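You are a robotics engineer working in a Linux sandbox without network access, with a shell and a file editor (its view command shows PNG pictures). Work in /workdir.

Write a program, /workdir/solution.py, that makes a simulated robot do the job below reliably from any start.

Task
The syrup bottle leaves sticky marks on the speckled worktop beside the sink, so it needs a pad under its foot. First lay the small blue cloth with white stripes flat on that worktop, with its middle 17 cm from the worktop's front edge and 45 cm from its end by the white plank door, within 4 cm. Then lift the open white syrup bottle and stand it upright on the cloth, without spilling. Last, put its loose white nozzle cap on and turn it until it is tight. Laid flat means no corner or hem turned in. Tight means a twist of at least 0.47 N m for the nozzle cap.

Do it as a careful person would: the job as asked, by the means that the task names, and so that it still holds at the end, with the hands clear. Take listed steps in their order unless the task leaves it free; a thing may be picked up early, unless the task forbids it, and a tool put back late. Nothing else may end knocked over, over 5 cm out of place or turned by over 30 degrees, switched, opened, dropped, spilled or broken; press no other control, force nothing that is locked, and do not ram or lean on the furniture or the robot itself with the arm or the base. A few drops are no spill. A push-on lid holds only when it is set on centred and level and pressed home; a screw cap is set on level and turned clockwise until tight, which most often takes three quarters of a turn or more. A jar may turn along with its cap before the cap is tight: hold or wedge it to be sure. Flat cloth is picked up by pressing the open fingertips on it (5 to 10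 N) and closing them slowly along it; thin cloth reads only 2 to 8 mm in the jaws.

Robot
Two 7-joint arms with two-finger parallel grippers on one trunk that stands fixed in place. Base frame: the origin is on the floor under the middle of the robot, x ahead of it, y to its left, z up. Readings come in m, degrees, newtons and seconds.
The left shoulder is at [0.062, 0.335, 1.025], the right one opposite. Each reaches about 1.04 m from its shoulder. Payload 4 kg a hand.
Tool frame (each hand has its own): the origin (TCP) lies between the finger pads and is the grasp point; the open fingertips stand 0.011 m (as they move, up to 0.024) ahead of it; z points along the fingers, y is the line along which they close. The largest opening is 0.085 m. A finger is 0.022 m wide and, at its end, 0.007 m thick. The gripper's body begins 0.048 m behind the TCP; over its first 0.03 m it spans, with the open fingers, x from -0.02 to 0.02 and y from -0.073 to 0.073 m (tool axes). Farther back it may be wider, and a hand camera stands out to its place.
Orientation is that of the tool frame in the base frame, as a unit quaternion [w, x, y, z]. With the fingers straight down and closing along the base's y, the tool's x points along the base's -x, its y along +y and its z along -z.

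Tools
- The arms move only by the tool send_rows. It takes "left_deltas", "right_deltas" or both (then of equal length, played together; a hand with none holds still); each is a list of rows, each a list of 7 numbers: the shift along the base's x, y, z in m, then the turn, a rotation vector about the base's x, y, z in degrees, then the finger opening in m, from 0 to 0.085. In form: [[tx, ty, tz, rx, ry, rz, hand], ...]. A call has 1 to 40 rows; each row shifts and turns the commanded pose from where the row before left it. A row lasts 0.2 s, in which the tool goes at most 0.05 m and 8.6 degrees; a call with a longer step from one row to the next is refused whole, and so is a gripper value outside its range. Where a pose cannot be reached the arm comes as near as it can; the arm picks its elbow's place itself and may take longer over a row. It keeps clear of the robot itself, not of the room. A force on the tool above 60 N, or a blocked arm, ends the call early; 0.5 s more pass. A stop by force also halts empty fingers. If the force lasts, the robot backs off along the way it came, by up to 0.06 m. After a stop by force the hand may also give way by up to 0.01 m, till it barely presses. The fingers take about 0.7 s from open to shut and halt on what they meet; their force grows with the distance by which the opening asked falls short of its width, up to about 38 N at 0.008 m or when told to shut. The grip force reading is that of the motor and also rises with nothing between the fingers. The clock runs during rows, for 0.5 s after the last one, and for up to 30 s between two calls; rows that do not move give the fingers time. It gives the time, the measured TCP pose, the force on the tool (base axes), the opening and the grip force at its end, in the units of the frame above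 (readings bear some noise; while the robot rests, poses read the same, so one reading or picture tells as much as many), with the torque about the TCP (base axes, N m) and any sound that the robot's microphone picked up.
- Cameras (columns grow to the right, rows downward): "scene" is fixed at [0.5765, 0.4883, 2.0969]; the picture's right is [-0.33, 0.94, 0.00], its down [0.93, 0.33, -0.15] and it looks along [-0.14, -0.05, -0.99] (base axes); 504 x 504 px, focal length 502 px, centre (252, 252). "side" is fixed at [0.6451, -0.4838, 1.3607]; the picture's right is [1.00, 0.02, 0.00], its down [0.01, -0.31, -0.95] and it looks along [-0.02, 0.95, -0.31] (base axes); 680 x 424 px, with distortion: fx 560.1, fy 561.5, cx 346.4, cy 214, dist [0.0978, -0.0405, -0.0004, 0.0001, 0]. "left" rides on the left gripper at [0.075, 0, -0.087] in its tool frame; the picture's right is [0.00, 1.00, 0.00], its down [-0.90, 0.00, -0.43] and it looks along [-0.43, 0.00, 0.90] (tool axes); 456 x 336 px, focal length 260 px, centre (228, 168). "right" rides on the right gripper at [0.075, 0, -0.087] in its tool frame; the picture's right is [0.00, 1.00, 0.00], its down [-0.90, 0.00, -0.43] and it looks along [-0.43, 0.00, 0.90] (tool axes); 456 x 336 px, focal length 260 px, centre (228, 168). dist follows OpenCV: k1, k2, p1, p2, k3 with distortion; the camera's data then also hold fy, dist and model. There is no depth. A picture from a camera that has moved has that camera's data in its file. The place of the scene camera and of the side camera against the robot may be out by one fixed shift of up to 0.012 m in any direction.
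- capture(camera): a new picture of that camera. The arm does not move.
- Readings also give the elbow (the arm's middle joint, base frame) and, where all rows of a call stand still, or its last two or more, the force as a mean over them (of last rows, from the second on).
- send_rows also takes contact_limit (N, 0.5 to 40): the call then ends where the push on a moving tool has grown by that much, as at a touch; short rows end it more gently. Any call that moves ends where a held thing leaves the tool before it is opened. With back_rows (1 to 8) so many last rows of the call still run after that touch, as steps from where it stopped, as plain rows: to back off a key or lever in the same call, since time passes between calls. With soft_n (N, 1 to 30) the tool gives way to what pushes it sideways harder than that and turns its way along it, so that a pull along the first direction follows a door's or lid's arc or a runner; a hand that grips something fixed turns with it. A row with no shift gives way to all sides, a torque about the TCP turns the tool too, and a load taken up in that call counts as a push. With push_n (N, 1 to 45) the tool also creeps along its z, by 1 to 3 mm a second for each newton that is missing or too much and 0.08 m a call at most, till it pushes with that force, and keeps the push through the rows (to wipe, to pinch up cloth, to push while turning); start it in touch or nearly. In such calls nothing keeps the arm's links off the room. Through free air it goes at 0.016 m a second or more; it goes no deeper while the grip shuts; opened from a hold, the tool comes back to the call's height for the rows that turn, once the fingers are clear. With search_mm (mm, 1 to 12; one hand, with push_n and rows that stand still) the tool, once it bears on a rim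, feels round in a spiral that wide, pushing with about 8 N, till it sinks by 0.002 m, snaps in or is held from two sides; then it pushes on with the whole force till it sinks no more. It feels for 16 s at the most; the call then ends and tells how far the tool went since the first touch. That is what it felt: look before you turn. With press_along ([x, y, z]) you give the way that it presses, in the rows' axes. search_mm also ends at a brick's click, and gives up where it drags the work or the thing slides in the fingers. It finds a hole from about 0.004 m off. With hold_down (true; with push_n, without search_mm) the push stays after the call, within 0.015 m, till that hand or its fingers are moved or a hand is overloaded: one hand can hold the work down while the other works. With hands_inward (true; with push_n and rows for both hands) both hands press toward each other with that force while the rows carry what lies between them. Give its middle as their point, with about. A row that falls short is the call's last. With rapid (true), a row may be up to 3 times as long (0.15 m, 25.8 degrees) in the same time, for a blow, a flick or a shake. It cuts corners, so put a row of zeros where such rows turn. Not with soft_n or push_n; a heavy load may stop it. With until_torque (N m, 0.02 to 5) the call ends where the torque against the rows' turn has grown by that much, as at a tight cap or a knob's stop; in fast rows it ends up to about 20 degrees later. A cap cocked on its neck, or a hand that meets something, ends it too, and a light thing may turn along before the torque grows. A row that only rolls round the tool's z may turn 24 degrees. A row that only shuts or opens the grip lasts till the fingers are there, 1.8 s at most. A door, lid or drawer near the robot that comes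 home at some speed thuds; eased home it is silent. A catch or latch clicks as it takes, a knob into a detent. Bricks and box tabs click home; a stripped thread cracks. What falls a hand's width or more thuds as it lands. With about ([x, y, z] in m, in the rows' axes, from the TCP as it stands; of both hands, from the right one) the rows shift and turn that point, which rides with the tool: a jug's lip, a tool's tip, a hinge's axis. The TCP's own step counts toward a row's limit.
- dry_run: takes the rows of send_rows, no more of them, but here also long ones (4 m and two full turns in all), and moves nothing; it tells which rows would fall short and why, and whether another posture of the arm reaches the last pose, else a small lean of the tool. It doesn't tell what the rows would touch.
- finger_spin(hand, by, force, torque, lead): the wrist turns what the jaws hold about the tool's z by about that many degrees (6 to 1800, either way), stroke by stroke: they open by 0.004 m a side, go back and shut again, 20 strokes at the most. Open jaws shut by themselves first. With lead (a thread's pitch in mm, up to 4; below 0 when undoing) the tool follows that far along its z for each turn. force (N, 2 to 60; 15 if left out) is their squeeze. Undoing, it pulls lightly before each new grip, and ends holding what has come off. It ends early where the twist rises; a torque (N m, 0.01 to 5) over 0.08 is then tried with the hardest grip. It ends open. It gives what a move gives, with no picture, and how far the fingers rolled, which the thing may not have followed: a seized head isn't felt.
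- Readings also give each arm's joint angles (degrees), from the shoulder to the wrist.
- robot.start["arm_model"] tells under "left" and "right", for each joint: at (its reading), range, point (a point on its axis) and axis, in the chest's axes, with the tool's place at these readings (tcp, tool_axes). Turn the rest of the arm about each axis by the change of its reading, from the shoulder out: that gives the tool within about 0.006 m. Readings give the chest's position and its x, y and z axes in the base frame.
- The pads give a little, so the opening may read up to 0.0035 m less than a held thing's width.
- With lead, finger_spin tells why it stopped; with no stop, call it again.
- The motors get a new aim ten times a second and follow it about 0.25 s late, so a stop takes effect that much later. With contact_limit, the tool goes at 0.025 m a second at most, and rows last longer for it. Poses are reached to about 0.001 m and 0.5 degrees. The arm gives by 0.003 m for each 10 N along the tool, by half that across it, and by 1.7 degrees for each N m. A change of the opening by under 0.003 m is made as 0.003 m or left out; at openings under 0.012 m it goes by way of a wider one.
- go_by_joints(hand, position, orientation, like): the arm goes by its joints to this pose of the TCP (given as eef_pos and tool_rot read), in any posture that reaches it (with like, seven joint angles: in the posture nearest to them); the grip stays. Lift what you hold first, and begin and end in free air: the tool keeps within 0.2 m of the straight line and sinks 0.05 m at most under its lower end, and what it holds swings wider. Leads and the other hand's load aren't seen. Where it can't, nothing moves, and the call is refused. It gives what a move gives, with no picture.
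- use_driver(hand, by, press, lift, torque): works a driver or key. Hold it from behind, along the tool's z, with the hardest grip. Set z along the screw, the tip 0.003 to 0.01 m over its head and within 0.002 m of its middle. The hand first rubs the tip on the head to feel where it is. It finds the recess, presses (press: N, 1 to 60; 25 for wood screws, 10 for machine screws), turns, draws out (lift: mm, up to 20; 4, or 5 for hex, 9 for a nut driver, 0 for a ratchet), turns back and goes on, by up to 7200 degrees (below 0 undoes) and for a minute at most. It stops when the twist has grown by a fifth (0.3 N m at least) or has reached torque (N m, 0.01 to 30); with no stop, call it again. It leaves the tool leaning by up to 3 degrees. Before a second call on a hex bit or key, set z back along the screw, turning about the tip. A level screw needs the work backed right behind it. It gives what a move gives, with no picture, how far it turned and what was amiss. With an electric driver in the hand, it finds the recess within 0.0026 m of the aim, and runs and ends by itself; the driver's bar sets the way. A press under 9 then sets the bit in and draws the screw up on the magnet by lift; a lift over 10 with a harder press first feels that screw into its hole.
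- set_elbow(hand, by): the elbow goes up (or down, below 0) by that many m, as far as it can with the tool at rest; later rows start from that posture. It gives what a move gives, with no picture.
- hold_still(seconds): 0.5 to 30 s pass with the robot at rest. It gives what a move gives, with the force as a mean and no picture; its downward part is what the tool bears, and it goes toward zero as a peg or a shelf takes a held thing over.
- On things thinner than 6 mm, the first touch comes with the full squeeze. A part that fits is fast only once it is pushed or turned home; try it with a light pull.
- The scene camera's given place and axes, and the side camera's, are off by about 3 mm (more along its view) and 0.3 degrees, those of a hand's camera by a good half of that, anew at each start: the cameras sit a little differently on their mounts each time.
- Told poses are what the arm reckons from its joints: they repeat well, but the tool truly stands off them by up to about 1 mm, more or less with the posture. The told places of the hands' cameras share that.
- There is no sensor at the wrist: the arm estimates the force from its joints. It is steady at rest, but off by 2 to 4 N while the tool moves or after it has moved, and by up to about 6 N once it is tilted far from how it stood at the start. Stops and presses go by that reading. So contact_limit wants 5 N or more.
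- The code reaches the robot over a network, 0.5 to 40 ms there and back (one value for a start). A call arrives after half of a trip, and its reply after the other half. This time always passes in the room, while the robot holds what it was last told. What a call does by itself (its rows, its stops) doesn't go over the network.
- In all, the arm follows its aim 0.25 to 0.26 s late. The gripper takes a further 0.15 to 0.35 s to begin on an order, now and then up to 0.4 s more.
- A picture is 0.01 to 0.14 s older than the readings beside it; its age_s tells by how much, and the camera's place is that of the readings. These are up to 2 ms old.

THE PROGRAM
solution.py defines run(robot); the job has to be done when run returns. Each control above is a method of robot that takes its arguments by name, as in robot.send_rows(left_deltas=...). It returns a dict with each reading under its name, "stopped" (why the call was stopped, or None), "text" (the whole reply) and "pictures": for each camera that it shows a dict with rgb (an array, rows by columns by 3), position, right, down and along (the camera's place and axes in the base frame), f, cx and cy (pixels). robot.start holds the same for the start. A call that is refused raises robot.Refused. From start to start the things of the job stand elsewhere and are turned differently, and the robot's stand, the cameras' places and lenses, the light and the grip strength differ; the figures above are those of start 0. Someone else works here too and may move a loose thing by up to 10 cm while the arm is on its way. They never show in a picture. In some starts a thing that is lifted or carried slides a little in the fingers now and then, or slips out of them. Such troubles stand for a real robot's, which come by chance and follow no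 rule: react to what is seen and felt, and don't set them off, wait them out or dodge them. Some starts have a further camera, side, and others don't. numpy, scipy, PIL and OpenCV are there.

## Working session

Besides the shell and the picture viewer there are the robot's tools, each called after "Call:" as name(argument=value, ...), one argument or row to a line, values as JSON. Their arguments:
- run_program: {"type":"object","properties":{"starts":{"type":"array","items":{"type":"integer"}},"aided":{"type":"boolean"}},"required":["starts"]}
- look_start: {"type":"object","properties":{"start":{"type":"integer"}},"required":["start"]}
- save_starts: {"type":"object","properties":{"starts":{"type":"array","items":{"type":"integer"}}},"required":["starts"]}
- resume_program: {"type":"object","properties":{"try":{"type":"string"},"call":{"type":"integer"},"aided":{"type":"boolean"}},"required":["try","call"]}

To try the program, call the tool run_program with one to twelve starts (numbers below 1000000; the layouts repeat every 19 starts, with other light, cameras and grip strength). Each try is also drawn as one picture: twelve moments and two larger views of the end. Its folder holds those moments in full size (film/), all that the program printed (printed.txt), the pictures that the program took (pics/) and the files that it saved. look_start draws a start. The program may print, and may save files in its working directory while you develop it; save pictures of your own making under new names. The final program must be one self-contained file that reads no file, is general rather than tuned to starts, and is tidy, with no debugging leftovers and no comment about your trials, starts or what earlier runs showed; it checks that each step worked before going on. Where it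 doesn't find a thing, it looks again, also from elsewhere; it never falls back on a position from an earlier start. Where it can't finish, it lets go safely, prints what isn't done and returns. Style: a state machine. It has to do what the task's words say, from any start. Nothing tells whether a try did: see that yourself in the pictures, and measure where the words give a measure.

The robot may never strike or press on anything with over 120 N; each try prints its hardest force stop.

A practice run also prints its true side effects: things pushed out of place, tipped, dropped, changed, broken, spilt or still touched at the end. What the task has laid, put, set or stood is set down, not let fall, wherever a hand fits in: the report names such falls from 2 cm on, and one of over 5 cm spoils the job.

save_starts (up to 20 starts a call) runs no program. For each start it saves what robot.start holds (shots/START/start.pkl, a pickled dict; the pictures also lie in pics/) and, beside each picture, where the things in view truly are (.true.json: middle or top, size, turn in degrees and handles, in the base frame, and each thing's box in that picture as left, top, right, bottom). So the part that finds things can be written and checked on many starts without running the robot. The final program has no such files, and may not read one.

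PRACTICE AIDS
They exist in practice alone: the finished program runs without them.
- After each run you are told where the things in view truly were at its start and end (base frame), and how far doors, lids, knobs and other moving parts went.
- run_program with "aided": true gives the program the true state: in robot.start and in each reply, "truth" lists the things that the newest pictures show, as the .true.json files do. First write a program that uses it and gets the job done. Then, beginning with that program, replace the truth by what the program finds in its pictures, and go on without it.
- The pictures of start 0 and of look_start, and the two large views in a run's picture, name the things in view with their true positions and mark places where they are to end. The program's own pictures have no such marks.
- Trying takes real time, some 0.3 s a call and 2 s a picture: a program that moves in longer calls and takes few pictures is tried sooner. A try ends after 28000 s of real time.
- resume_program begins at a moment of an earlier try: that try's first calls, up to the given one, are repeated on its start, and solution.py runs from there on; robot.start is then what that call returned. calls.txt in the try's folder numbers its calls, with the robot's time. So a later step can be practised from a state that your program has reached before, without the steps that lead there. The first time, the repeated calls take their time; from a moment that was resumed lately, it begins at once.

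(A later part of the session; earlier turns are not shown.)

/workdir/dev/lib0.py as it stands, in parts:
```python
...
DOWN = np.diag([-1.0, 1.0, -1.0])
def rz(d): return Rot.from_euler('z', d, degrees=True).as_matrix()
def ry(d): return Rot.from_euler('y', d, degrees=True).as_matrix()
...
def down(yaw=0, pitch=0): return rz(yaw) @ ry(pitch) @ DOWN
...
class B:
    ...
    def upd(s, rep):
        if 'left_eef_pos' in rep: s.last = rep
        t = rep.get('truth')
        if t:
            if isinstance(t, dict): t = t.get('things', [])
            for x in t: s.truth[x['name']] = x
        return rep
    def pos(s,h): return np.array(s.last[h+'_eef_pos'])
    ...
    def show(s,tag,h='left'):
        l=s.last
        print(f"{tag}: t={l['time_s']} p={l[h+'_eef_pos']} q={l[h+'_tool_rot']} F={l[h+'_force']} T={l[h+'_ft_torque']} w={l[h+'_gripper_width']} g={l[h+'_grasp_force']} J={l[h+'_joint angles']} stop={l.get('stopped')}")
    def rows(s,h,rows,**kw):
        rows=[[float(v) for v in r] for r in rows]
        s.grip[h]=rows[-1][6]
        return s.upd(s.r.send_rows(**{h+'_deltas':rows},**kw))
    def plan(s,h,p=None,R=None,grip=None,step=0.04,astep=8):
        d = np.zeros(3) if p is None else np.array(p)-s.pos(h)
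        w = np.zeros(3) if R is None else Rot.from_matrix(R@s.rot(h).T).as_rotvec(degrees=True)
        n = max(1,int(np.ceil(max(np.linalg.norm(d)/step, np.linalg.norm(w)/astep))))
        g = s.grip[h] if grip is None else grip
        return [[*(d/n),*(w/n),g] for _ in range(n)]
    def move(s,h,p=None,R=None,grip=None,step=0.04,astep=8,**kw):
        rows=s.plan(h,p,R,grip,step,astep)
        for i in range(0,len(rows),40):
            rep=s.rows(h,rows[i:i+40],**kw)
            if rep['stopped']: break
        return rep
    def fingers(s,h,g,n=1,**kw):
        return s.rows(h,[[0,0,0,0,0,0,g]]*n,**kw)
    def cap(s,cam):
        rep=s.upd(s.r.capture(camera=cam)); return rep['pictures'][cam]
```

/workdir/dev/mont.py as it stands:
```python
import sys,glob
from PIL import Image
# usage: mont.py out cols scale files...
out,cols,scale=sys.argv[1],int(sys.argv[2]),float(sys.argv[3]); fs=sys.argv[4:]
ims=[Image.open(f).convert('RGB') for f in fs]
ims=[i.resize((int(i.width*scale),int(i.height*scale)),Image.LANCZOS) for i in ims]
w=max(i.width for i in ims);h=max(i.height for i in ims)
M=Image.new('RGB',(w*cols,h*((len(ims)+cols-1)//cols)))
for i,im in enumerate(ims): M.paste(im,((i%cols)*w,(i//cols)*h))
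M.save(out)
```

Call:
run_program(
  starts=[0],
  aided=true,
)

```text
start 0: the program ran to its end; ended at 47 s after 32 calls; force stops 0; side effects: none; picture: runs/003_start0/film.png
truly, at the start (base frame, m): dish cloth middle [0.753, 0.447, 0.911], its own corners [[0.691, 0.515, 0.913], [0.688, 0.39, 0.912], [0.813, 0.382, 0.911], [0.815, 0.507, 0.912]], 100% lying open; left counter worktop top [0.688, 0.568, 0.91], turned -90.0 degrees; syrup bottle middle [0.631, 0.625, 0.983], turned -29.0 degrees; nozzle cap middle [0.53, 0.31, 0.94], turned 90.0 degrees; tap spout middle [0.85, -0.079, 1.182], turned to 0.0 degrees (shut 0.0, open 60.0)
truly, at the end (base frame, m): dish cloth middle [0.547, 0.457, 0.916], its own corners [[0.489, 0.516, 0.913], [0.524, 0.478, 0.911], [0.576, 0.38, 0.911], [0.612, 0.499, 0.913]], 72% lying open; left counter worktop top [0.688, 0.568, 0.91], turned -90.0 degrees; syrup bottle middle [0.631, 0.625, 0.983], turned -29.0 degrees; nozzle cap middle [0.53, 0.31, 0.94], turned 90.0 degrees; tap spout middle [0.85, -0.079, 1.182], turned to 0.0 degrees (shut 0.0, open 60.0)
truly, parts that move: tap spout turns from 0 (shut) to 60 (open) degrees: 0 at the start, 0 to 0 on the way, 0 at the end; fridge switch rocker turns from -7 (shut) to 7 (open) degrees: 7 at the start, 7 to 7 on the way, 7 at the end
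, -1.4] T=[0.19, -0.04, 0.26] w=0.0851 g=0.0 J=[83.0, 91.9, 121.7, 138.0, -98.7, 55.3, -146.8] stop=None
touch: t=25.7 p=[0.7082, 0.4474, 0.935] q=[0.0, -0.001, 1.0, -0.001] F=[1.7, -1.2, -0.8] T=[0.16, 0.34, 0.14] w=0.04 g=0.1 J=[7.2, 63.8, 70.3, 40.2, -58.7, 98.3, -149.4] stop=stopped in row 5 (left hand): the force on the tool changed by as much as was asked; the commanded pose now lies on the row's line, as far along as the tool got
push: t=26.8 p=[0.7082, 0.4475, 0.9346] q=[0.002, -0.001, 1.0, -0.001] F=[0.4, -1.9, 7.7] T=[0.32, 0.37, 0.25] w=0.0405 g=0.6 J=[7.4, 63.7, 70.2, 40.7, -58.6, 97.8, -149.2] stop=None
pinch: t=30.3 p=[0.7082, 0.4474, 0.9362] q=[0.004, 0.003, 1.0, 0.001] F=[1.3, -1.3, 5.4] T=[0.13, 0.06, 0.13] w=0.0023 g=37.6 J=[7.6, 63.5, 70.2, 41.0, -58.3, 97.6, -148.8] stop=None
{'name': 'dish cloth', 'centre': [0.739, 0.448, 0.933], 'corners': [[0.671, 0.466, 0.923], [0.754, 0.39, 0.912], [0.776, 0.384, 0.911], [0.786, 0.506, 0.911]], 'top_z': 0.97, 'own_corners': [[0.671, 0.466, 0.923], [0.69, 0.446, 0.916], [0.776, 0.384, 0.911], [0.786, 0.506, 0.911]], 'lies_open': 0.51}
up: t=35.1 p=[0.6787, 0.4473, 1.059] q=[-0.002, -0.002, 1.0, 0.0] F=[1.3, 0.4, -3.3] T=[-0.02, 0.22, 0.24] w=0.0023 g=37.7 J=[1.8, 55.6, 68.1, 26.5, -55.4, 111.8, -155.6] stop=None
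{'name': 'dish cloth', 'centre': [0.693, 0.441, 1.003], 'corners': [[0.641, 0.458, 1.001], [0.69, 0.393, 0.971], [0.735, 0.428, 0.965], [0.712, 0.477, 0.983]], 'top_z': 1.049, 'own_corners': [[0.641, 0.458, 1.001], [0.661, 0.452, 0.996], [0.667, 0.408, 0.956], [0.736, 0.455, 0.95]], 'lies_open': 0.35}
{'name': 'dish cloth', 'centre': [0.565, 0.456, 0.919], 'corners': [[0.512, 0.464, 0.939], [0.577, 0.38, 0.911], [0.633, 0.489, 0.913], [0.511, 0.511, 0.914]], 'top_z': 0.94, 'own_corners': [[0.511, 0.511, 0.914], [0.54, 0.481, 0.911], [0.577, 0.38, 0.911], [0.633, 0.489, 0.913]], 'lies_open': 0.64}
{'name': 'dish cloth', 'centre': [0.547, 0.457, 0.916], 'corners': [[0.486, 0.457, 0.927], [0.576, 0.38, 0.911], [0.612, 0.499, 0.913], [0.489, 0.516, 0.913]], 'top_z': 0.936, 'own_corners': [[0.489, 0.516, 0.913], [0.524, 0.478, 0.911], [0.576, 0.38, 0.911], [0.612, 0.499, 0.913]], 'lies_open': 0.72}
{'name': 'dish cloth', 'centre': [0.547, 0.457, 0.916], 'corners': [[0.486, 0.457, 0.927], [0.576, 0.38, 0.911], [0.612, 0.499, 0.913], [0.489, 0.516, 0.913]], 'top_z': 0.936, 'own_corners': [[0.489, 0.516, 0.913], [0.524, 0.478, 0.911], [0.576, 0.38, 0.911], [0.612, 0.499, 0.913]], 'lies_open': 0.72}
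```

```bash
cd /workdir/runs/003_start0; ls pics | grep png | tr '\n' ' '; grep side: printed.txt | cut -c1-250; python3 ../../dev/mont.py /tmp/m.png 2 1.7 $(ls pics/*_left.png | sed -n '2,4p;6p')
```

```text
000_left.png 000_right.png 000_scene.png 000_side.png 004_left.png 008_left.png 013_left.png 024_left.png 026_side.png 028_side.png 032_side.png 036_side.png 038_left.png 039_side.png side: t=5.6 p=[0.5921, 0.5557, 1.05] q=[0.46, -0.428, 0.729, 0.272] F=[0.7, -2.7, -0.2] T=[0.08, 0.2, 0.26] w=0.0851 g=0.1 J=[46.4, 84.1, 118.3, 112.2, -84.4, 49.7, -168.0] stop=None
side: t=9.9 p=[0.5559, 0.5987, 1.0505] q=[0.526, -0.147, 0.832, 0.093] F=[1.0, -2.2, -1.8] T=[0.2, -0.17, 0.28] w=0.0851 g=0.0 J=[22.7, 49.5, 98.7, 130.7, -120.3, 77.0, -74.1] stop=None
side: t=15.8 p=[0.5208, 0.3053, 0.9852] q=[0.515, -0.22, 0.817, 0.14] F=[1.0, -2.3, -1.4] T=[0.19, -0.04, 0.26] w=0.0851 g=0.0 J=[83.0, 91.9, 121.7, 138.0, -98.7, 55.3, -146.8] stop=None
```

View /tmp/m.png

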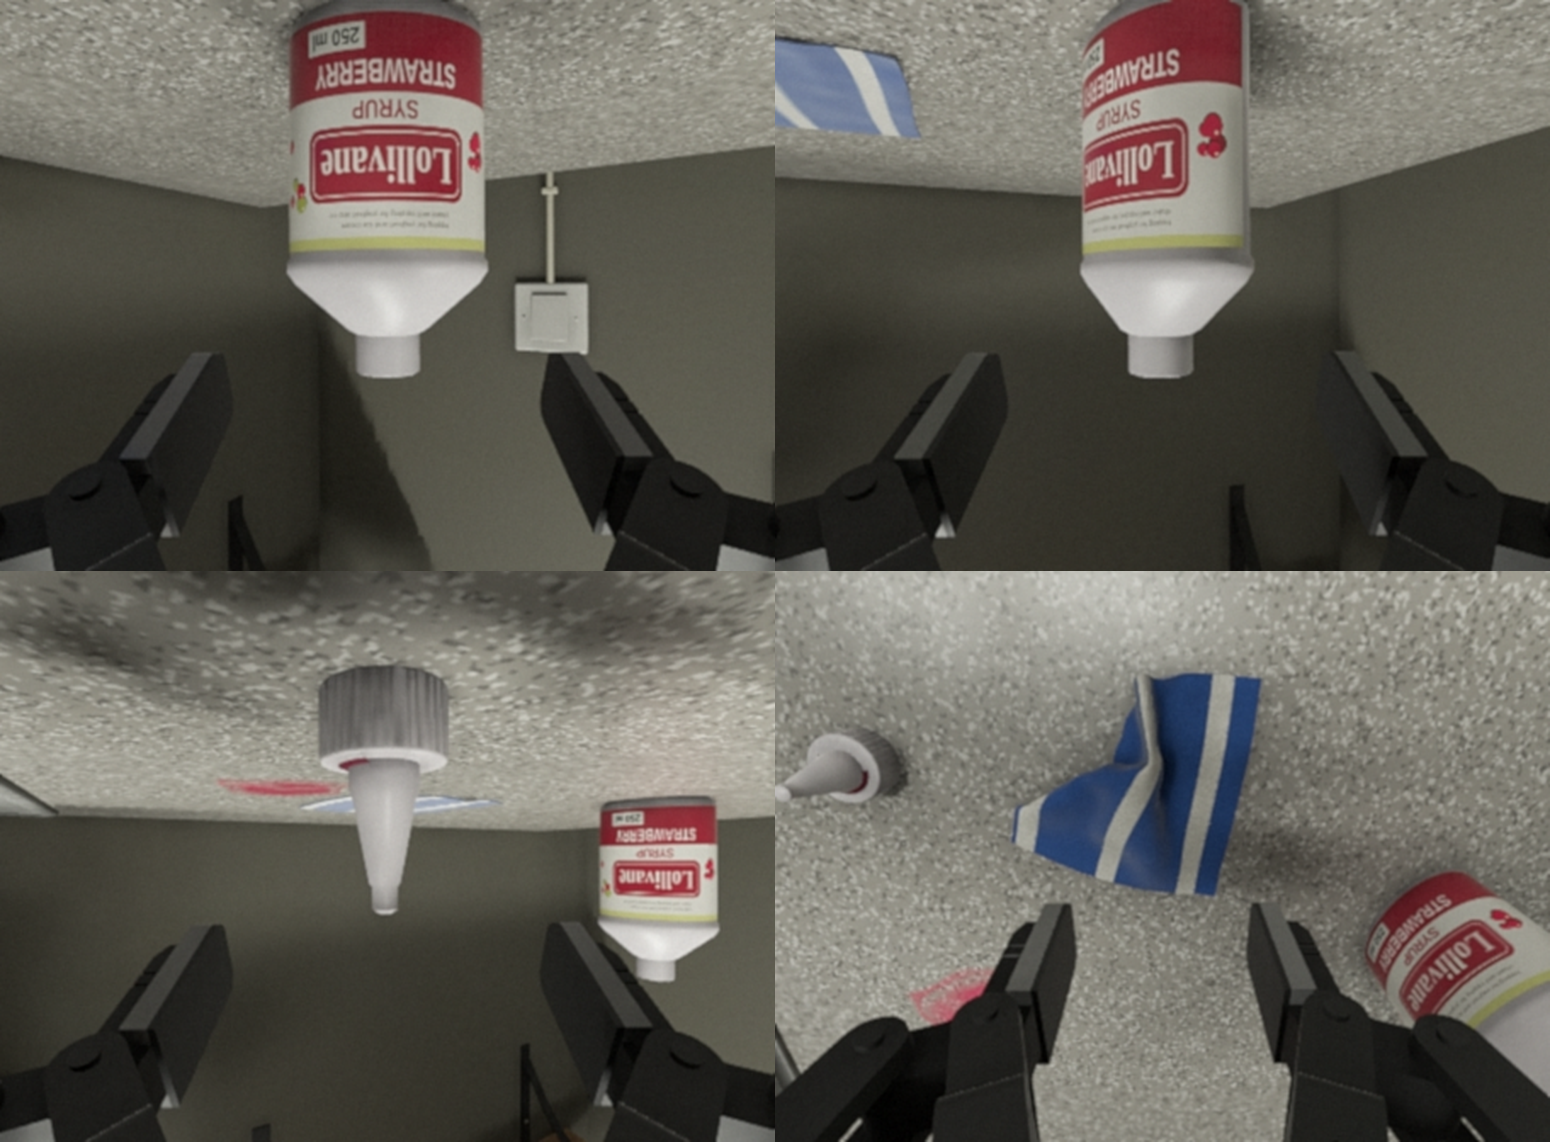

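```bash
cd /workdir/dev && cat > e3.py <<'EOF'
def hold_R(az,dip): # fingers point along azimuth az, dip below horizontal, camera on top
    return rz(az)@ry(-(90-dip))@rz(180)@DOWN
def run(robot):
    b=B(robot)
    cl=np.array(b.truth['dish cloth']['centre']); bo=np.array(b.truth['syrup bottle']['centre']); ca=np.array(b.truth['nozzle cap']['centre'])
    yaw=b.truth['syrup bottle']['yaw']
    top=b.truth['left counter worktop']['top']; goal=np.array([top[0]-0.298+0.17, top[1]+0.348-0.45])
    b.move('left',[cl[0]-0.04,cl[1],1.0],down(0))
    b.move('left',[cl[0]-0.04,cl[1],0.935],down(0))
    b.move('left',[cl[0]-0.04,cl[1],0.91],step=0.004,contact_limit=5)
    b.rows('left',[[0,0,0,0,0,0,0.085]]*3,push_n=4)
    d=(goal-cl[:2])/19
    b.rows('left',[[d[0],d[1],0,0,0,0,0.085]]*19,push_n=4)
    b.move('left',b.pos('left')+[0,0,0.03],step=0.01)
    b.move('left',b.pos('left')+[0,0,0.18])
    az=np.degrees(np.arctan2(bo[1]-0.335,bo[0]-0.062))
    b.move('left',None,down(-90)); b.show('turn')
    R=hold_R(az,60); tip=np.array([bo[0],bo[1],0.91+0.1325]); p=tip-0.0238*R[:,2]
    b.move('left',p+[0,0,0.05],R,grip=0.06); b.show('above'); b.cap('left')
    b.move('left',p,R,step=0.01); b.show('at'); b.cap('left')
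    b.fingers('left',0.0); b.show('grip'); b.cap('left'); print(b.truth['syrup bottle'])
    b.move('left',b.pos('left')+[0,0,0.025],step=0.005); b.upd(b.r.hold_still(seconds=0.5)); b.show('lift'); b.cap('side'); print(b.truth['syrup bottle'])
    al=np.degrees(np.arctan2(goal[1]+0.335,goal[0]-0.062))
    dy=(al-yaw+90)%180-90
    R2=rz(dy)@R; p2=np.array([goal[0],goal[1],0.91+0.1325+0.025])-0.0238*R2[:,2]
    b.move('left',p2,R2,step=0.012,astep=5); b.show('carried'); b.cap('side'); print(b.truth['syrup bottle'])
    b.move('left',p2-[0,0,0.018],R2,step=0.006); b.show('low')
    b.move('left',p2-[0,0,0.03],R2,step=0.002,contact_limit=5); b.show('set')
    b.fingers('left',0.06); b.show('open')
    b.move('left',b.pos('left')+[0,0,0.06],step=0.02); b.cap('left'); print(b.truth['syrup bottle'])
    b.move('left',[ca[0],ca[1],1.12],down(180-30)); b.show('capover')
    b.move('left',[ca[0],ca[1],1.0],down(180-30)); b.cap('left')
    b.move('left',[ca[0],ca[1],0.9365],down(180-30),step=0.015); b.cap('left'); b.show('at cap')
    b.fingers('left',0.0); b.show('grip cap'); b.cap('left'); print(b.truth['nozzle cap'])
    b.move('left',[ca[0],ca[1],1.13],step=0.03); b.cap('left'); print(b.truth['nozzle cap'])
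    bo=np.array(b.truth['syrup bottle']['centre']); al=b.truth['syrup bottle']['yaw']%180
    b.move('left',[bo[0],bo[1],1.12],down(180-30)); b.cap('left'); b.show('over neck'); print(b.truth['nozzle cap'])
    Rr=hold_R(al,10); pr=np.array([bo[0],bo[1],0.91+0.06])-0.01*Rr[:,2]
    pre=pr-0.09*Rr[:,2]
    print(b.r.dry_run(right_deltas=b.plan('right',pre+[0,0,0.04],Rr))['text'])
    b.show('r0','right')
EOF
cat lib0.py e3.py > ../solution.py
```

```text
(no output)
```

Call:
run_program(
  starts=[0],
  aided=true,
)

```text
start 0: the program ran to its end; ended at 46 s after 36 calls; force stops 0; side effects: syrup strawberry/cap is still touched; picture: runs/004_start0/film.png
truly, at the start (base frame, m): dish cloth middle [0.753, 0.447, 0.911], its own corners [[0.691, 0.515, 0.913], [0.688, 0.39, 0.912], [0.813, 0.382, 0.911], [0.815, 0.507, 0.912]], 100% lying open; left counter worktop top [0.688, 0.568, 0.91], turned -90.0 degrees; syrup bottle middle [0.631, 0.625, 0.983], turned -29.0 degrees; nozzle cap middle [0.53, 0.31, 0.94], turned 90.0 degrees; tap spout middle [0.85, -0.079, 1.182], turned to 0.0 degrees (shut 0.0, open 60.0)
truly, at the end (base frame, m): dish cloth middle [0.562, 0.467, 0.911], its own corners [[0.499, 0.534, 0.913], [0.497, 0.409, 0.912], [0.621, 0.401, 0.911], [0.623, 0.526, 0.912]], 100% lying open; left counter worktop top [0.688, 0.568, 0.91], turned -90.0 degrees; syrup bottle middle [0.559, 0.465, 0.984], turned 59.0 degrees; nozzle cap middle [0.559, 0.464, 1.124], turned 95.0 degrees; tap spout middle [0.85, -0.079, 1.182], turned to 0.0 degrees (shut 0.0, open 60.0)
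truly, parts that move: tap spout turns from 0 (shut) to 60 (open) degrees: 0 at the start, 0 to 0 on the way, 0 at the end; fridge switch rocker turns from -7 (shut) to 7 (open) degrees: 7 at the start, 7 to 7 on the way, 7 at the end
 1.0884] q=[-0.217, 0.526, 0.81, 0.142] F=[1.3, -2.0, -3.1] T=[0.14, 0.2, 0.05] w=0.0269 g=37.5 J=[21.2, 41.1, 47.0, 54.9, 1.1, 97.4, -95.4] stop=None
{'name': 'syrup bottle', 'centre': [0.561, 0.466, 1.009], 'size': [0.085, 0.053, 0.146], 'yaw': 59.0, 'tilt': 0, 'foot_top_z': [0.935, 1.082]}
low: t=29.5 p=[0.5643, 0.4544, 1.0695] q=[-0.219, 0.529, 0.808, 0.138] F=[-0.3, -0.7, -3.1] T=[0.04, 0.1, -0.04] w=0.0269 g=37.8 J=[21.8, 41.6, 46.7, 57.7, 0.9, 94.9, -96.0] stop=None
set: t=31.3 p=[0.5644, 0.4544, 1.0638] q=[-0.216, 0.523, 0.812, 0.139] F=[0.4, -0.2, -2.6] T=[-0.07, 0.16, 0.06] w=0.0269 g=38.1 J=[22.0, 41.6, 46.7, 58.8, 0.7, 93.8, -96.9] stop=stopped in row 6 (left hand): the force on the tool changed by as much as was asked; the commanded pose now lies on the row's line, as far along as the tool got
open: t=32.6 p=[0.5646, 0.4545, 1.0636] q=[-0.216, 0.523, 0.812, 0.139] F=[0.5, 0.0, -0.3] T=[0.0, 0.18, 0.17] w=0.0605 g=0.0 J=[22.0, 41.6, 46.7, 58.8, 0.7, 93.8, -96.9] stop=None
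{'name': 'syrup bottle', 'centre': [0.559, 0.465, 0.984], 'size': [0.085, 0.053, 0.146], 'yaw': 59.0, 'tilt': 0, 'foot_top_z': [0.911, 1.057]}
capover: t=38.3 p=[0.5302, 0.3106, 1.1207] q=[0.003, 0.966, -0.26, 0.002] F=[-0.8, -0.7, -1.7] T=[0.08, 0.08, -0.01] w=0.0605 g=0.1 J=[8.8, 21.7, 11.1, 65.9, -4.5, 92.7, 31.5] stop=None
at cap: t=41.1 p=[0.5296, 0.3103, 0.9367] q=[0.0, 0.966, -0.259, -0.001] F=[-0.7, -2.2, -0.4] T=[0.26, -0.09, 0.07] w=0.0605 g=0.0 J=[9.8, 27.6, 11.2, 91.6, -5.9, 61.5, 33.0] stop=None
grip cap: t=42.9 p=[0.5294, 0.3103, 0.9365] q=[0.0, 0.966, -0.259, 0.0] F=[-0.9, -2.1, -0.5] T=[0.25, -0.11, 0.05] w=0.0345 g=37.6 J=[9.8, 27.6, 11.2, 91.6, -5.9, 61.4, 33.0] stop=None
{'name': 'nozzle cap', 'centre': [0.53, 0.31, 0.94], 'size': [0.034, 0.034, 0.06], 'yaw': 90.0, 'tilt': 0, 'foot_top_z': [0.91, 0.97]}
{'name': 'nozzle cap', 'centre': [0.531, 0.31, 1.135], 'size': [0.034, 0.034, 0.06], 'yaw': 94.0, 'tilt': 0, 'foot_top_z': [1.105, 1.165]}
over neck: t=46.3 p=[0.5593, 0.4645, 1.1192] q=[-0.002, 0.967, -0.255, 0.002] F=[0.2, 0.0, -1.3] T=[-0.06, 0.08, 0.04] w=0.034 g=37.0 J=[-7.4, 28.9, 15.7, 55.1, -7.5, 96.5, 49.8] stop=None
{'name': 'nozzle cap', 'centre': [0.559, 0.464, 1.124], 'size': [0.034, 0.034, 0.06], 'yaw': 95.0, 'tilt': 1, 'foot_top_z': [1.094, 1.154]}
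every row is in reach
r0: t=46.3 p=[0.4585, 0.0337, 1.1673] q=[0.001, 0.0, 1.0, 0.0] F=[-0.6, -0.5, 0.0] T=[0.09, -0.02, -0.05] w=0.0851 g=0.1 J=[42.2, 35.6, -0.1, 34.0, 0.1, 110.4, 137.8] stop=None
```

```bash
cd /workdir/runs/004_start0; head -12 printed.txt | cut -c1-220; python3 ../../dev/mont.py /tmp/m.png 3 1.1 $(ls pics/*_left.png | sed -n '2,10p')
cd /workdir/dev; cat > e4.py <<'EOF'
def hold_R(az,dip): # fingers point along azimuth az, dip below horizontal, camera on top
    return rz(az)@ry(-(90-dip))@rz(180)@DOWN
def run(robot):
    b=B(robot); b.grip['left']=0
    bo=np.array([0.559,0.465]); al=59
    Rr=hold_R(al,10); pr=np.array([bo[0],bo[1],0.91+0.06])-0.01*Rr[:,2]
    pre=pr-0.09*Rr[:,2]
    b.move('right',pre+[0,0,0.04],Rr); b.show('pre','right'); print(b.last['right_elbow'])
    b.move('right',pre,Rr); b.cap('right'); b.show('pre','right')
    b.move('right',pr,Rr,step=0.015); b.cap('right'); b.show('at','right'); 
    b.rows('right',[[0,0,0,0,0,0,g] for g in (0.075,0.065,0.06,0.056,0.052,0.052)]); b.show('soft','right')
    b.fingers('right',0.0); b.show('grip','right'); b.cap('right'); b.cap('left'); print(b.truth['syrup bottle'],b.truth['nozzle cap'])
    bo=np.array(b.truth['syrup bottle']['centre']); ca=np.array(b.truth['nozzle cap']['centre'])
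    p=b.pos('left')+[*(bo-ca)[:2],0]; p[2]=0.911+0.146+0.0265+0.004
    b.move('left',p,step=0.01); b.cap('left'); b.show('above')
    rep=b.move('left',p-[0,0,0.02],step=0.002,contact_limit=5); b.show('touch'); b.cap('left'); print(b.truth['syrup bottle'],b.truth['nozzle cap'])
    rep=b.rows('left',[[0,0,0,0,0,0,0]]*3,push_n=5); b.show('push')
    for i in range(8):
        rep=b.rows('left',[[0,0,0,0,0,-10,0]]*6,push_n=5,until_torque=0.6); b.show('turn'); b.show('      r','right'); print([k for k in rep['text'].split('\n') if not k.startswith(('left_','right_','chest','time'))])
        if rep['stopped']: break
    b.cap('left');print(b.truth['syrup bottle'],b.truth['nozzle cap'])
    b.upd(b.r.hold_still(seconds=0.5)); b.show('hold')
EOF
cat lib0.py e4.py > ../solution.py
```

```text
turn: t=16.4 p=[0.5199, 0.4656, 1.13] q=[-0.001, 0.709, 0.705, 0.0] F=[1.7, -2.7, -1.3] T=[0.36, 0.23, 0.09] w=0.0851 g=0.0 J=[0.4, 24.3, 29.6, 62.3, -11.6, 96.2, -63.9] stop=None
above: t=18.7 p=[0.6201, 0.6201, 1.1125] q=[-0.063, 0.939, 0.228, 0.251] F=[0.9, -0.6, -0.9] T=[0.19, 0.23, 0.04] w=0.0605 g=0.1 J=[-17.0, 22.9, 16.5, 73.5, -9.6, 54.6, 6.7] stop=None
at: t=20.2 p=[0.6208, 0.6191, 1.0625] q=[-0.057, 0.939, 0.226, 0.253] F=[0.6, -1.8, -2.0] T=[0.13, 0.06, 0.04] w=0.0605 g=0.1 J=[-17.9, 24.2, 15.2, 80.7, -11.2, 46.2, 8.7] stop=None
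grip: t=21.6 p=[0.6208, 0.6191, 1.0628] q=[-0.058, 0.939, 0.226, 0.252] F=[0.5, -1.8, 0.0] T=[0.14, 0.15, 0.22] w=0.0269 g=38.2 J=[-17.7, 24.2, 15.3, 80.7, -11.1, 46.2, 8.6] stop=None
{'name': 'syrup bottle', 'centre': [0.632, 0.624, 0.983], 'size': [0.085, 0.053, 0.146], 'yaw': -28.0, 'tilt': 0, 'foot_top_z': [0.91, 1.056]}
lift: t=24.1 p=[0.6209, 0.6186, 1.0873] q=[-0.057, 0.939, 0.226, 0.253] F=[2.5, -2.2, -2.3] T=[0.33, 0.33, 0.27] w=0.0269 g=37.6 J=[-17.7, 23.5, 15.6, 77.3, -10.7, 50.4, 7.9] stop=None
{'name': 'syrup bottle', 'centre': [0.632, 0.623, 1.007], 'size': [0.085, 0.053, 0.146], 'yaw': -28.0, 'tilt': 0, 'foot_top_z': [0.934, 1.08]}
carried: t=28.2 p=[0.5653, 0.4558, 1.0884] q=[-0.217, 0.526, 0.81, 0.142] F=[1.3, -2.0, -3.1] T=[0.14, 0.2, 0.05] w=0.0269 g=37.5 J=[21.2, 41.1, 47.0, 54.9, 1.1, 97.4, -95.4] stop=None
{'name': 'syrup bottle', 'centre': [0.561, 0.466, 1.009], 'size': [0.085, 0.053, 0.146], 'yaw': 59.0, 'tilt': 0, 'foot_top_z': [0.935, 1.082]}
low: t=29.5 p=[0.5643, 0.4544, 1.0695] q=[-0.219, 0.529, 0.808, 0.138] F=[-0.3, -0.7, -3.1] T=[0.04, 0.1, -0.04] w=0.0269 g=37.8 J=[21.8, 41.6, 46.7, 57.7, 0.9, 94.9, -96.0] stop=None
set: t=31.3 p=[0.5644, 0.4544, 1.0638] q=[-0.216, 0.523, 0.812, 0.139] F=[0.4, -0.2, -2.6] T=[-0.07, 0.16, 0.06] w=0.0269 g=38.1 J=[22.0, 41.6, 46.7, 58.8, 0.7, 93.8, -96.9] stop=stopped in row 6 (left hand): the force o
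open: t=32.6 p=[0.5646, 0.4545, 1.0636] q=[-0.216, 0.523, 0.812, 0.139] F=[0.5, 0.0, -0.3] T=[0.0, 0.18, 0.17] w=0.0605 g=0.0 J=[22.0, 41.6, 46.7, 58.8, 0.7, 93.8, -96.9] stop=None
```

View /tmp/m.png

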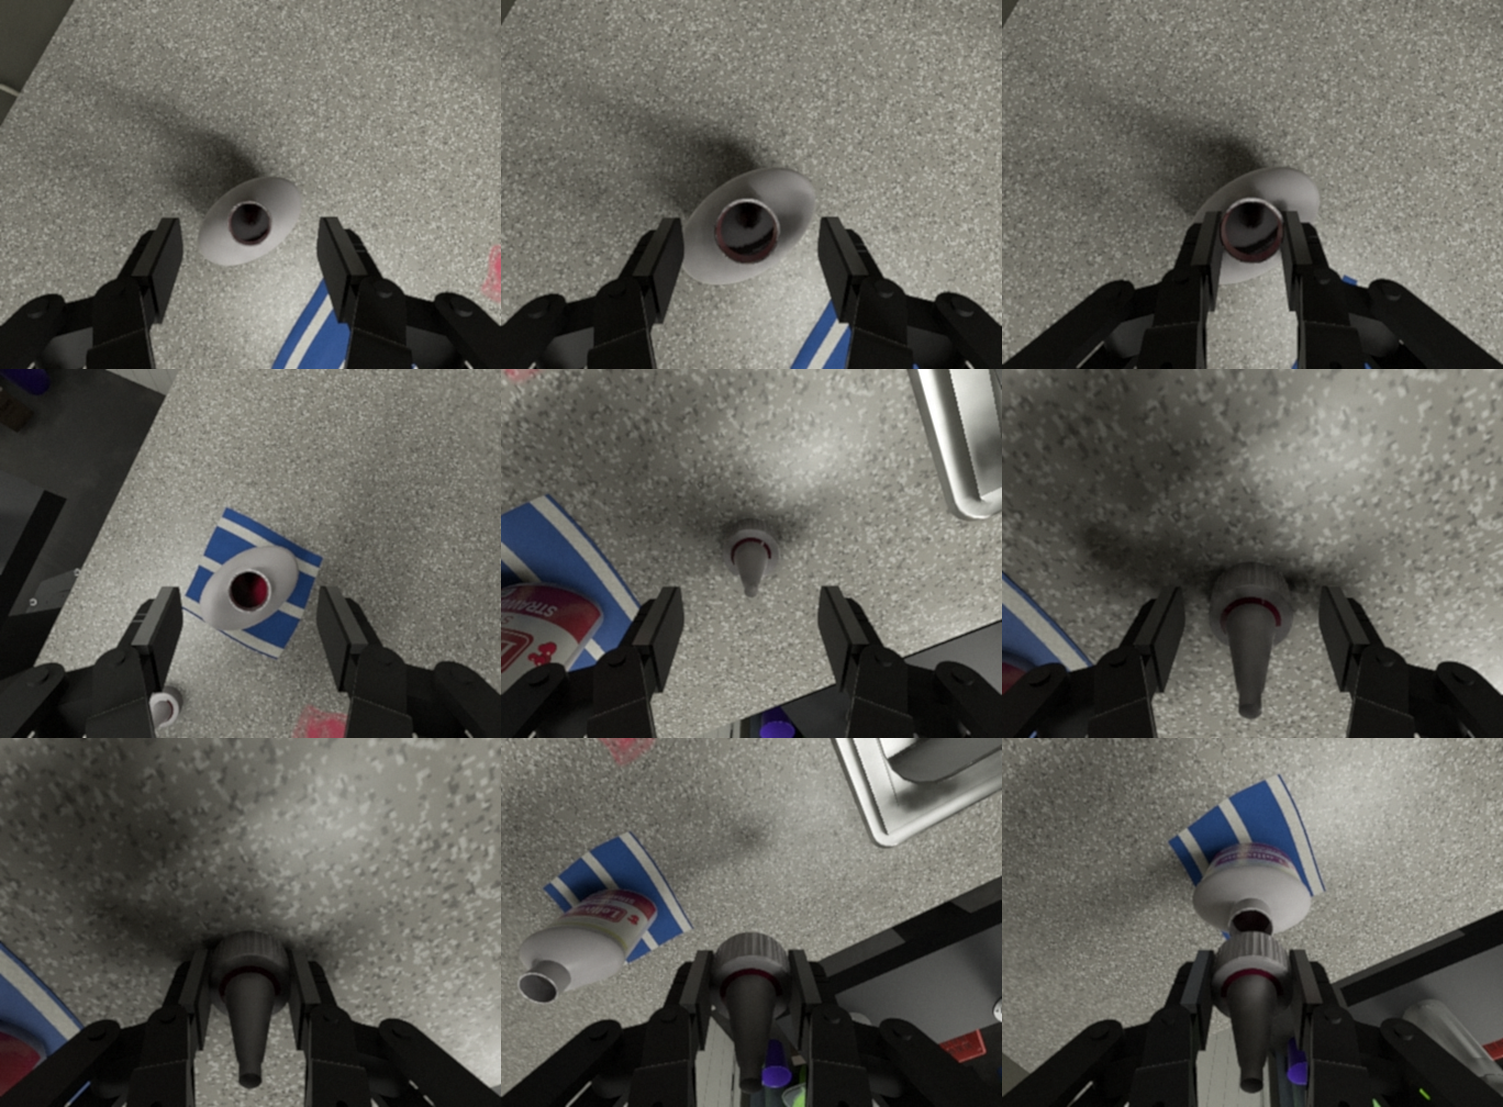

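Call:
resume_program(
  try="004_start0",
  call=34,
  aided=true,
)

```text
start 0: the program ran to its end; ended at 76 s after 24 calls; force stops 0; side effects: syrup strawberry is still touched; syrup strawberry/cap is still touched; picture: runs/005_start0/film.png
truly, at the start (base frame, m): dish cloth middle [0.753, 0.447, 0.911], its own corners [[0.691, 0.515, 0.913], [0.688, 0.39, 0.912], [0.813, 0.382, 0.911], [0.815, 0.507, 0.912]], 100% lying open; left counter worktop top [0.688, 0.568, 0.91], turned -90.0 degrees; syrup bottle middle [0.631, 0.625, 0.983], turned -29.0 degrees; nozzle cap middle [0.53, 0.31, 0.94], turned 90.0 degrees; tap spout middle [0.85, -0.079, 1.182], turned to 0.0 degrees (shut 0.0, open 60.0)
truly, at the end (base frame, m): dish cloth middle [0.551, 0.476, 0.911], its own corners [[0.488, 0.543, 0.913], [0.487, 0.418, 0.912], [0.612, 0.411, 0.911], [0.613, 0.537, 0.912]], 100% lying open; left counter worktop top [0.688, 0.568, 0.91], turned -90.0 degrees; syrup bottle middle [0.559, 0.466, 0.995], turned 56.0 degrees; nozzle cap middle [0.557, 0.465, 1.084], turned -72.0 degrees
truly, parts that move: tap spout turns from 0 (shut) to 60 (open) degrees: 0 at the start, 0 to 0 on the way, 0 at the end; fridge switch rocker turns from -7 (shut) to 7 (open) degrees: 7 at the start, 7 to 7 on the way, 7 at the end
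7, 142.3] stop=None
['left hand out of reach, approached as far as the arm can: row 1 (row 1: joint 6, 7 at its end (1 is at the shoulder); short by 0.0 m and 10.0 degrees)', "left joints allow a turn about the tool's z of: [0.0, -360.0]"]
turn: t=73.2 p=[0.5568, 0.4675, 1.0772] q=[-0.002, 0.187, 0.982, 0.006] F=[2.4, 5.5, -12.8] T=[0.47, -0.08, 0.18] w=0.034 g=32.9 J=[-44.6, 58.6, -103.2, 61.4, 66.9, 115.2, 176.1] stop=None
      r: t=73.2 p=[0.5539, 0.456, 0.984] q=[-0.319, 0.661, 0.373, 0.567] F=[-5.5, -4.0, 8.8] T=[0.17, -0.57, -0.61] w=0.0497 g=36.7 J=[71.5, 64.8, 31.6, 65.9, -168.5, 30.7, 142.3] stop=None
['left hand out of reach, approached as far as the arm can: row 1 (row 1: joint 6, 7 at its end (1 is at the shoulder); short by 0.0 m and 10.0 degrees)', "left joints allow a turn about the tool's z of: [0.0, -360.0]"]
turn: t=74.0 p=[0.5561, 0.4672, 1.0763] q=[-0.001, 0.188, 0.982, 0.005] F=[3.3, 6.5, -12.0] T=[0.47, 0.03, 0.15] w=0.034 g=33.4 J=[-45.0, 58.7, -103.3, 62.0, 66.8, 114.9, 176.0] stop=None
      r: t=74.0 p=[0.5534, 0.4558, 0.9833] q=[-0.318, 0.661, 0.374, 0.568] F=[-5.7, -4.0, 8.2] T=[0.15, -0.5, -0.54] w=0.0497 g=36.9 J=[71.5, 64.9, 31.7, 66.0, -168.4, 30.7, 142.4] stop=None
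['left hand out of reach, approached as far as the arm can: row 1 (row 1: joint 6, 7 at its end (1 is at the shoulder); short by 0.0 m and 10.0 degrees)', "left joints allow a turn about the tool's z of: [0.0, -360.0]"]
turn: t=74.8 p=[0.5556, 0.4662, 1.0754] q=[0.0, 0.193, 0.981, 0.01] F=[2.4, 8.0, -11.2] T=[0.39, -0.15, 0.05] w=0.034 g=33.2 J=[-45.0, 58.6, -103.3, 62.7, 67.0, 114.7, 176.0] stop=None
      r: t=74.8 p=[0.5534, 0.4556, 0.9822] q=[-0.318, 0.662, 0.374, 0.567] F=[-6.0, -4.6, 7.8] T=[0.25, -0.4, -0.54] w=0.0497 g=36.9 J=[71.5, 64.9, 31.6, 66.1, -168.4, 30.8, 142.3] stop=None
['left hand out of reach, approached as far as the arm can: row 1 (row 1: joint 6, 7 at its end (1 is at the shoulder); short by 0.0 m and 10.0 degrees)', "left joints allow a turn about the tool's z of: [0.0, -360.0]"]
{'name': 'syrup bottle', 'centre': [0.559, 0.466, 0.995], 'size': [0.085, 0.053, 0.146], 'yaw': 56.0, 'tilt': 1, 'foot_top_z': [0.921, 1.07]} {'name': 'nozzle cap', 'centre': [0.557, 0.465, 1.084], 'size': [0.034, 0.034, 0.06], 'yaw': -72.0, 'tilt': 1, 'foot_top_z': [1.053, 1.114]}
hold: t=75.8 p=[0.5557, 0.466, 1.0754] q=[0.0, 0.194, 0.981, 0.01] F=[3.4, 7.7, -12.0] T=[0.31, 0.12, 0.14] w=0.034 g=33.1 J=[-44.3, 60.3, -106.7, 62.8, 69.8, 116.9, 174.9] stop=None
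```

```bash
cd /workdir/runs/005_start0; head -27 printed.txt | sed 's/q=\[[^]]*\]//' | cut -c1-260; python3 ../../dev/mont.py /tmp/m.png 3 1.0 $(ls pics/*.png | tail -7)
```

```text
pre: t=51.7 p=[0.5076, 0.3811, 1.0277]  F=[-1.7, 1.6, -1.5] T=[0.13, -0.34, -0.52] w=0.0851 g=0.1 J=[60.7, 48.3, 6.4, 87.2, -174.1, 35.8, 170.8] stop=None
[0.2178, -0.0579, 1.304]
pre: t=52.6 p=[0.509, 0.3799, 0.9879]  F=[-1.5, 1.9, -1.2] T=[0.06, -0.27, -0.46] w=0.0851 g=0.0 J=[65.1, 52.8, 14.2, 88.1, -173.1, 41.1, 164.0] stop=None
at: t=54.5 p=[0.5535, 0.4565, 0.9715]  F=[-2.4, 1.1, -1.7] T=[0.14, -0.31, -0.47] w=0.0851 g=0.1 J=[71.1, 65.3, 30.9, 65.5, -167.3, 29.7, 141.9] stop=None
soft: t=56.9 p=[0.5537, 0.4564, 0.9714]  F=[-2.6, 1.2, -1.8] T=[0.18, -0.33, -0.43] w=0.0529 g=0.0 J=[71.1, 65.3, 30.8, 65.5, -167.3, 29.7, 141.9] stop=None
grip: t=58.5 p=[0.5537, 0.4568, 0.9715]  F=[-2.2, 0.8, -2.0] T=[0.17, -0.29, -0.49] w=0.0497 g=36.4 J=[71.1, 65.3, 30.9, 65.4, -167.3, 29.5, 141.8] stop=None
{'name': 'syrup bottle', 'centre': [0.559, 0.466, 0.984], 'size': [0.085, 0.053, 0.146], 'yaw': 59.0, 'tilt': 0, 'foot_top_z': [0.911, 1.057]} {'name': 'nozzle cap', 'centre': [0.559, 0.464, 1.124], 'size': [0.034, 0.034, 0.06], 'yaw': 95.0, 'tilt': 1, 'foot_t
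above: t=59.8 p=[0.5591, 0.4663, 1.0878]  F=[2.3, 0.0, -1.6] T=[-0.07, 0.38, 0.07] w=0.034 g=36.5 J=[-7.2, 28.6, 15.3, 61.4, -7.3, 90.5, 50.2] stop=None
touch: t=63.1 p=[0.5588, 0.4663, 1.0692]  F=[0.4, -0.5, -0.5] T=[0.15, 0.14, 0.01] w=0.034 g=36.9 J=[-7.1, 28.8, 15.1, 64.5, -7.2, 87.4, 50.3] stop=stopped in row 11 (left hand): the force on the tool changed by as much as was asked; the commanded pose now lie
{'name': 'syrup bottle', 'centre': [0.559, 0.466, 0.984], 'size': [0.085, 0.053, 0.146], 'yaw': 59.0, 'tilt': 0, 'foot_top_z': [0.911, 1.057]} {'name': 'nozzle cap', 'centre': [0.559, 0.466, 1.074], 'size': [0.034, 0.034, 0.06], 'yaw': 95.0, 'tilt': 0, 'foot_t
push: t=64.2 p=[0.5587, 0.4663, 1.0689]  F=[0.6, -0.4, 4.8] T=[0.01, 0.53, 0.09] w=0.034 g=37.0 J=[-7.1, 28.8, 15.1, 64.6, -7.2, 87.3, 50.3] stop=None
turn: t=66.3 p=[0.5587, 0.4664, 1.0683]  F=[0.0, -1.3, 2.7] T=[0.01, 0.26, 0.19] w=0.034 g=37.2 J=[-14.8, 28.7, 1.3, 64.3, -0.7, 86.9, 105.5] stop=None
      r: t=66.3 p=[0.554, 0.4568, 0.9709]  F=[-1.5, 1.5, -0.8] T=[-0.05, -0.53, -0.5] w=0.0497 g=36.9 J=[71.3, 65.6, 31.2, 65.3, -167.7, 29.7, 142.1] stop=None
["left joints allow a turn about the tool's z of: [80.0, -310.0]"]
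turn: t=68.4 p=[0.5588, 0.4666, 1.0675]  F=[-1.0, -1.6, 3.3] T=[0.06, 0.12, 0.05] w=0.034 g=37.2 J=[-22.2, 29.5, -12.5, 63.8, 6.1, 87.1, 160.9] stop=None
      r: t=68.4 p=[0.5541, 0.4568, 0.971]  F=[-0.7, 1.7, -1.3] T=[0.06, -0.38, -0.52] w=0.0497 g=37.1 J=[71.3, 65.6, 31.2, 65.3, -167.8, 29.7, 142.1] stop=None
["left joints allow a turn about the tool's z of: [20.0, -360.0]"]
turn: t=70.9 p=[0.5585, 0.4691, 1.0792]  F=[1.7, 3.7, -14.4] T=[0.56, 0.35, 0.14] w=0.034 g=33.4 J=[-44.4, 58.3, -102.4, 60.0, 66.4, 115.3, 176.2] stop=None
      r: t=70.9 p=[0.5549, 0.456, 0.986]  F=[-3.3, -2.7, 9.5] T=[0.45, -0.53, -0.73] w=0.0497 g=37.2 J=[71.3, 64.8, 31.6, 65.8, -168.3, 30.9, 142.3] stop=None
['left hand out of reach, approached as far as the arm can: row 6 (row 6: joint 6, 7 at its end (1 is at the shoulder); short by 0.0 m and 9.0 degrees)', "left joints allow a turn about the tool's z of: [0.0, -360.0]"]
turn: t=71.7 p=[0.5582, 0.4685, 1.0783]  F=[1.5, 3.7, -14.9] T=[0.55, 0.19, 0.1] w=0.034 g=33.0 J=[-44.5, 58.3, -102.4, 60.6, 66.5, 115.1, 176.1] stop=None
      r: t=71.7 p=[0.5548, 0.4562, 0.9852]  F=[-3.7, -3.0, 9.1] T=[0.32, -0.48, -0.77] w=0.0497 g=36.9 J=[71.4, 64.8, 31.6, 65.8, -168.4, 30.8, 142.3] stop=None
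['left hand out of reach, approached as far as the arm can: row 1 (row 1: joint 6, 7 at its end (1 is at the shoulder); short by 0.0 m and 10.0 degrees)', "left joints allow a turn about the tool's z of: [0.0, -360.0]"]
turn: t=72.5 p=[0.5576, 0.4681, 1.0773]  F=[1.2, 4.7, -13.2] T=[0.53, 0.0, 0.04] w=0.034 g=33.7 J=[-44.7, 58.4, -102.5, 61.0, 66.4, 114.9, 176.0] stop=None
      r: t=72.5 p=[0.5546, 0.456, 0.9845]  F=[-4.7, -3.8, 8.4] T=[0.16, -0.6, -0.6] w=0.0497 g=37.3 J=[71.4, 64.8, 31.6, 65.9, -168.4, 30.7, 142.3] stop=None
['left hand out of reach, approached as far as the arm can: row 1 (row 1: joint 6, 7 at its end (1 is at the shoulder); short by 0.0 m and 10.0 degrees)', "left joints allow a turn about the tool's z of: [0.0, -360.0]"]
turn: t=73.2 p=[0.5568, 0.4675, 1.0772]  F=[2.4, 5.5, -12.8] T=[0.47, -0.08, 0.18] w=0.034 g=32.9 J=[-44.6, 58.6, -103.2, 61.4, 66.9, 115.2, 176.1] stop=None
```

View /tmp/m.png

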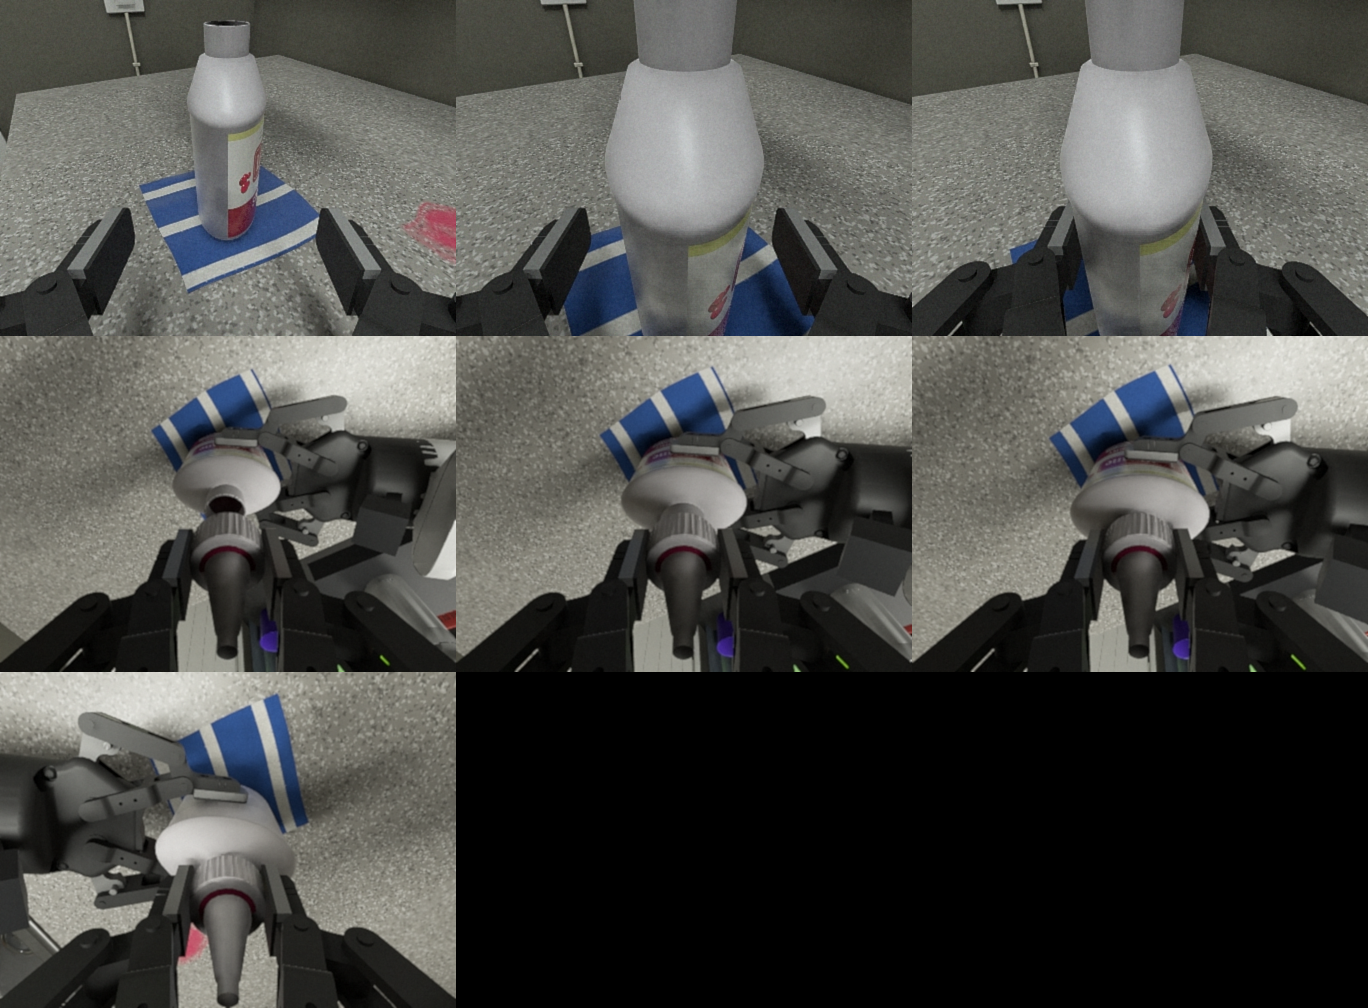

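```bash
cd /workdir/runs/005_start0; sed -n '33,52p' calls.txt | tr '\n' ';'
cd /workdir/dev; cat > e5.py <<'EOF'
def extra(rep): print('   ',[k for k in rep['text'].split('\n') if not k.startswith(('left_','right_','chest','time'))])
def run(robot):
    b=B(robot); b.grip['left']=0; b.grip['right']=0
    b.show('s')
    for i in range(3):
        rep=b.upd(robot.finger_spin(hand='left',by=540,force=20,torque=0.6,lead=4)); b.show('spin'); b.show('   r','right'); extra(rep)
        b.cap('left');print(b.truth['syrup bottle'],b.truth['nozzle cap'])
        if i==1: break
    b.fingers('left',0.0); b.upd(b.r.hold_still(seconds=0.5)); b.show('grip'); b.show('   r','right')
    for i in range(8):
        rep=b.rows('left',[[0,0,0,0,0,-1,0]]*2); b.show('turn'); print(b.last['right_ft_torque']); 
    b.cap('left');print(b.truth['syrup bottle'],b.truth['nozzle cap'])
EOF
cat lib0.py e5.py > ../solution.py
```

```text
33 44.8 s capture;34 46.3 s send_rows;35 51.7 s send_rows;36 52.6 s send_rows;37 52.6 s capture;38 54.5 s send_rows;39 54.6 s capture;40 56.9 s send_rows;41 58.5 s send_rows;42 58.5 s capture;43 58.5 s capture;44 59.8 s send_rows;45 59.8 s capture;46 63.1 s send_rows;47 63.1 s capture;48 64.2 s send_rows;49 66.3 s send_rows;50 68.4 s send_rows;51 70.9 s send_rows;52 71.7 s send_rows;
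```

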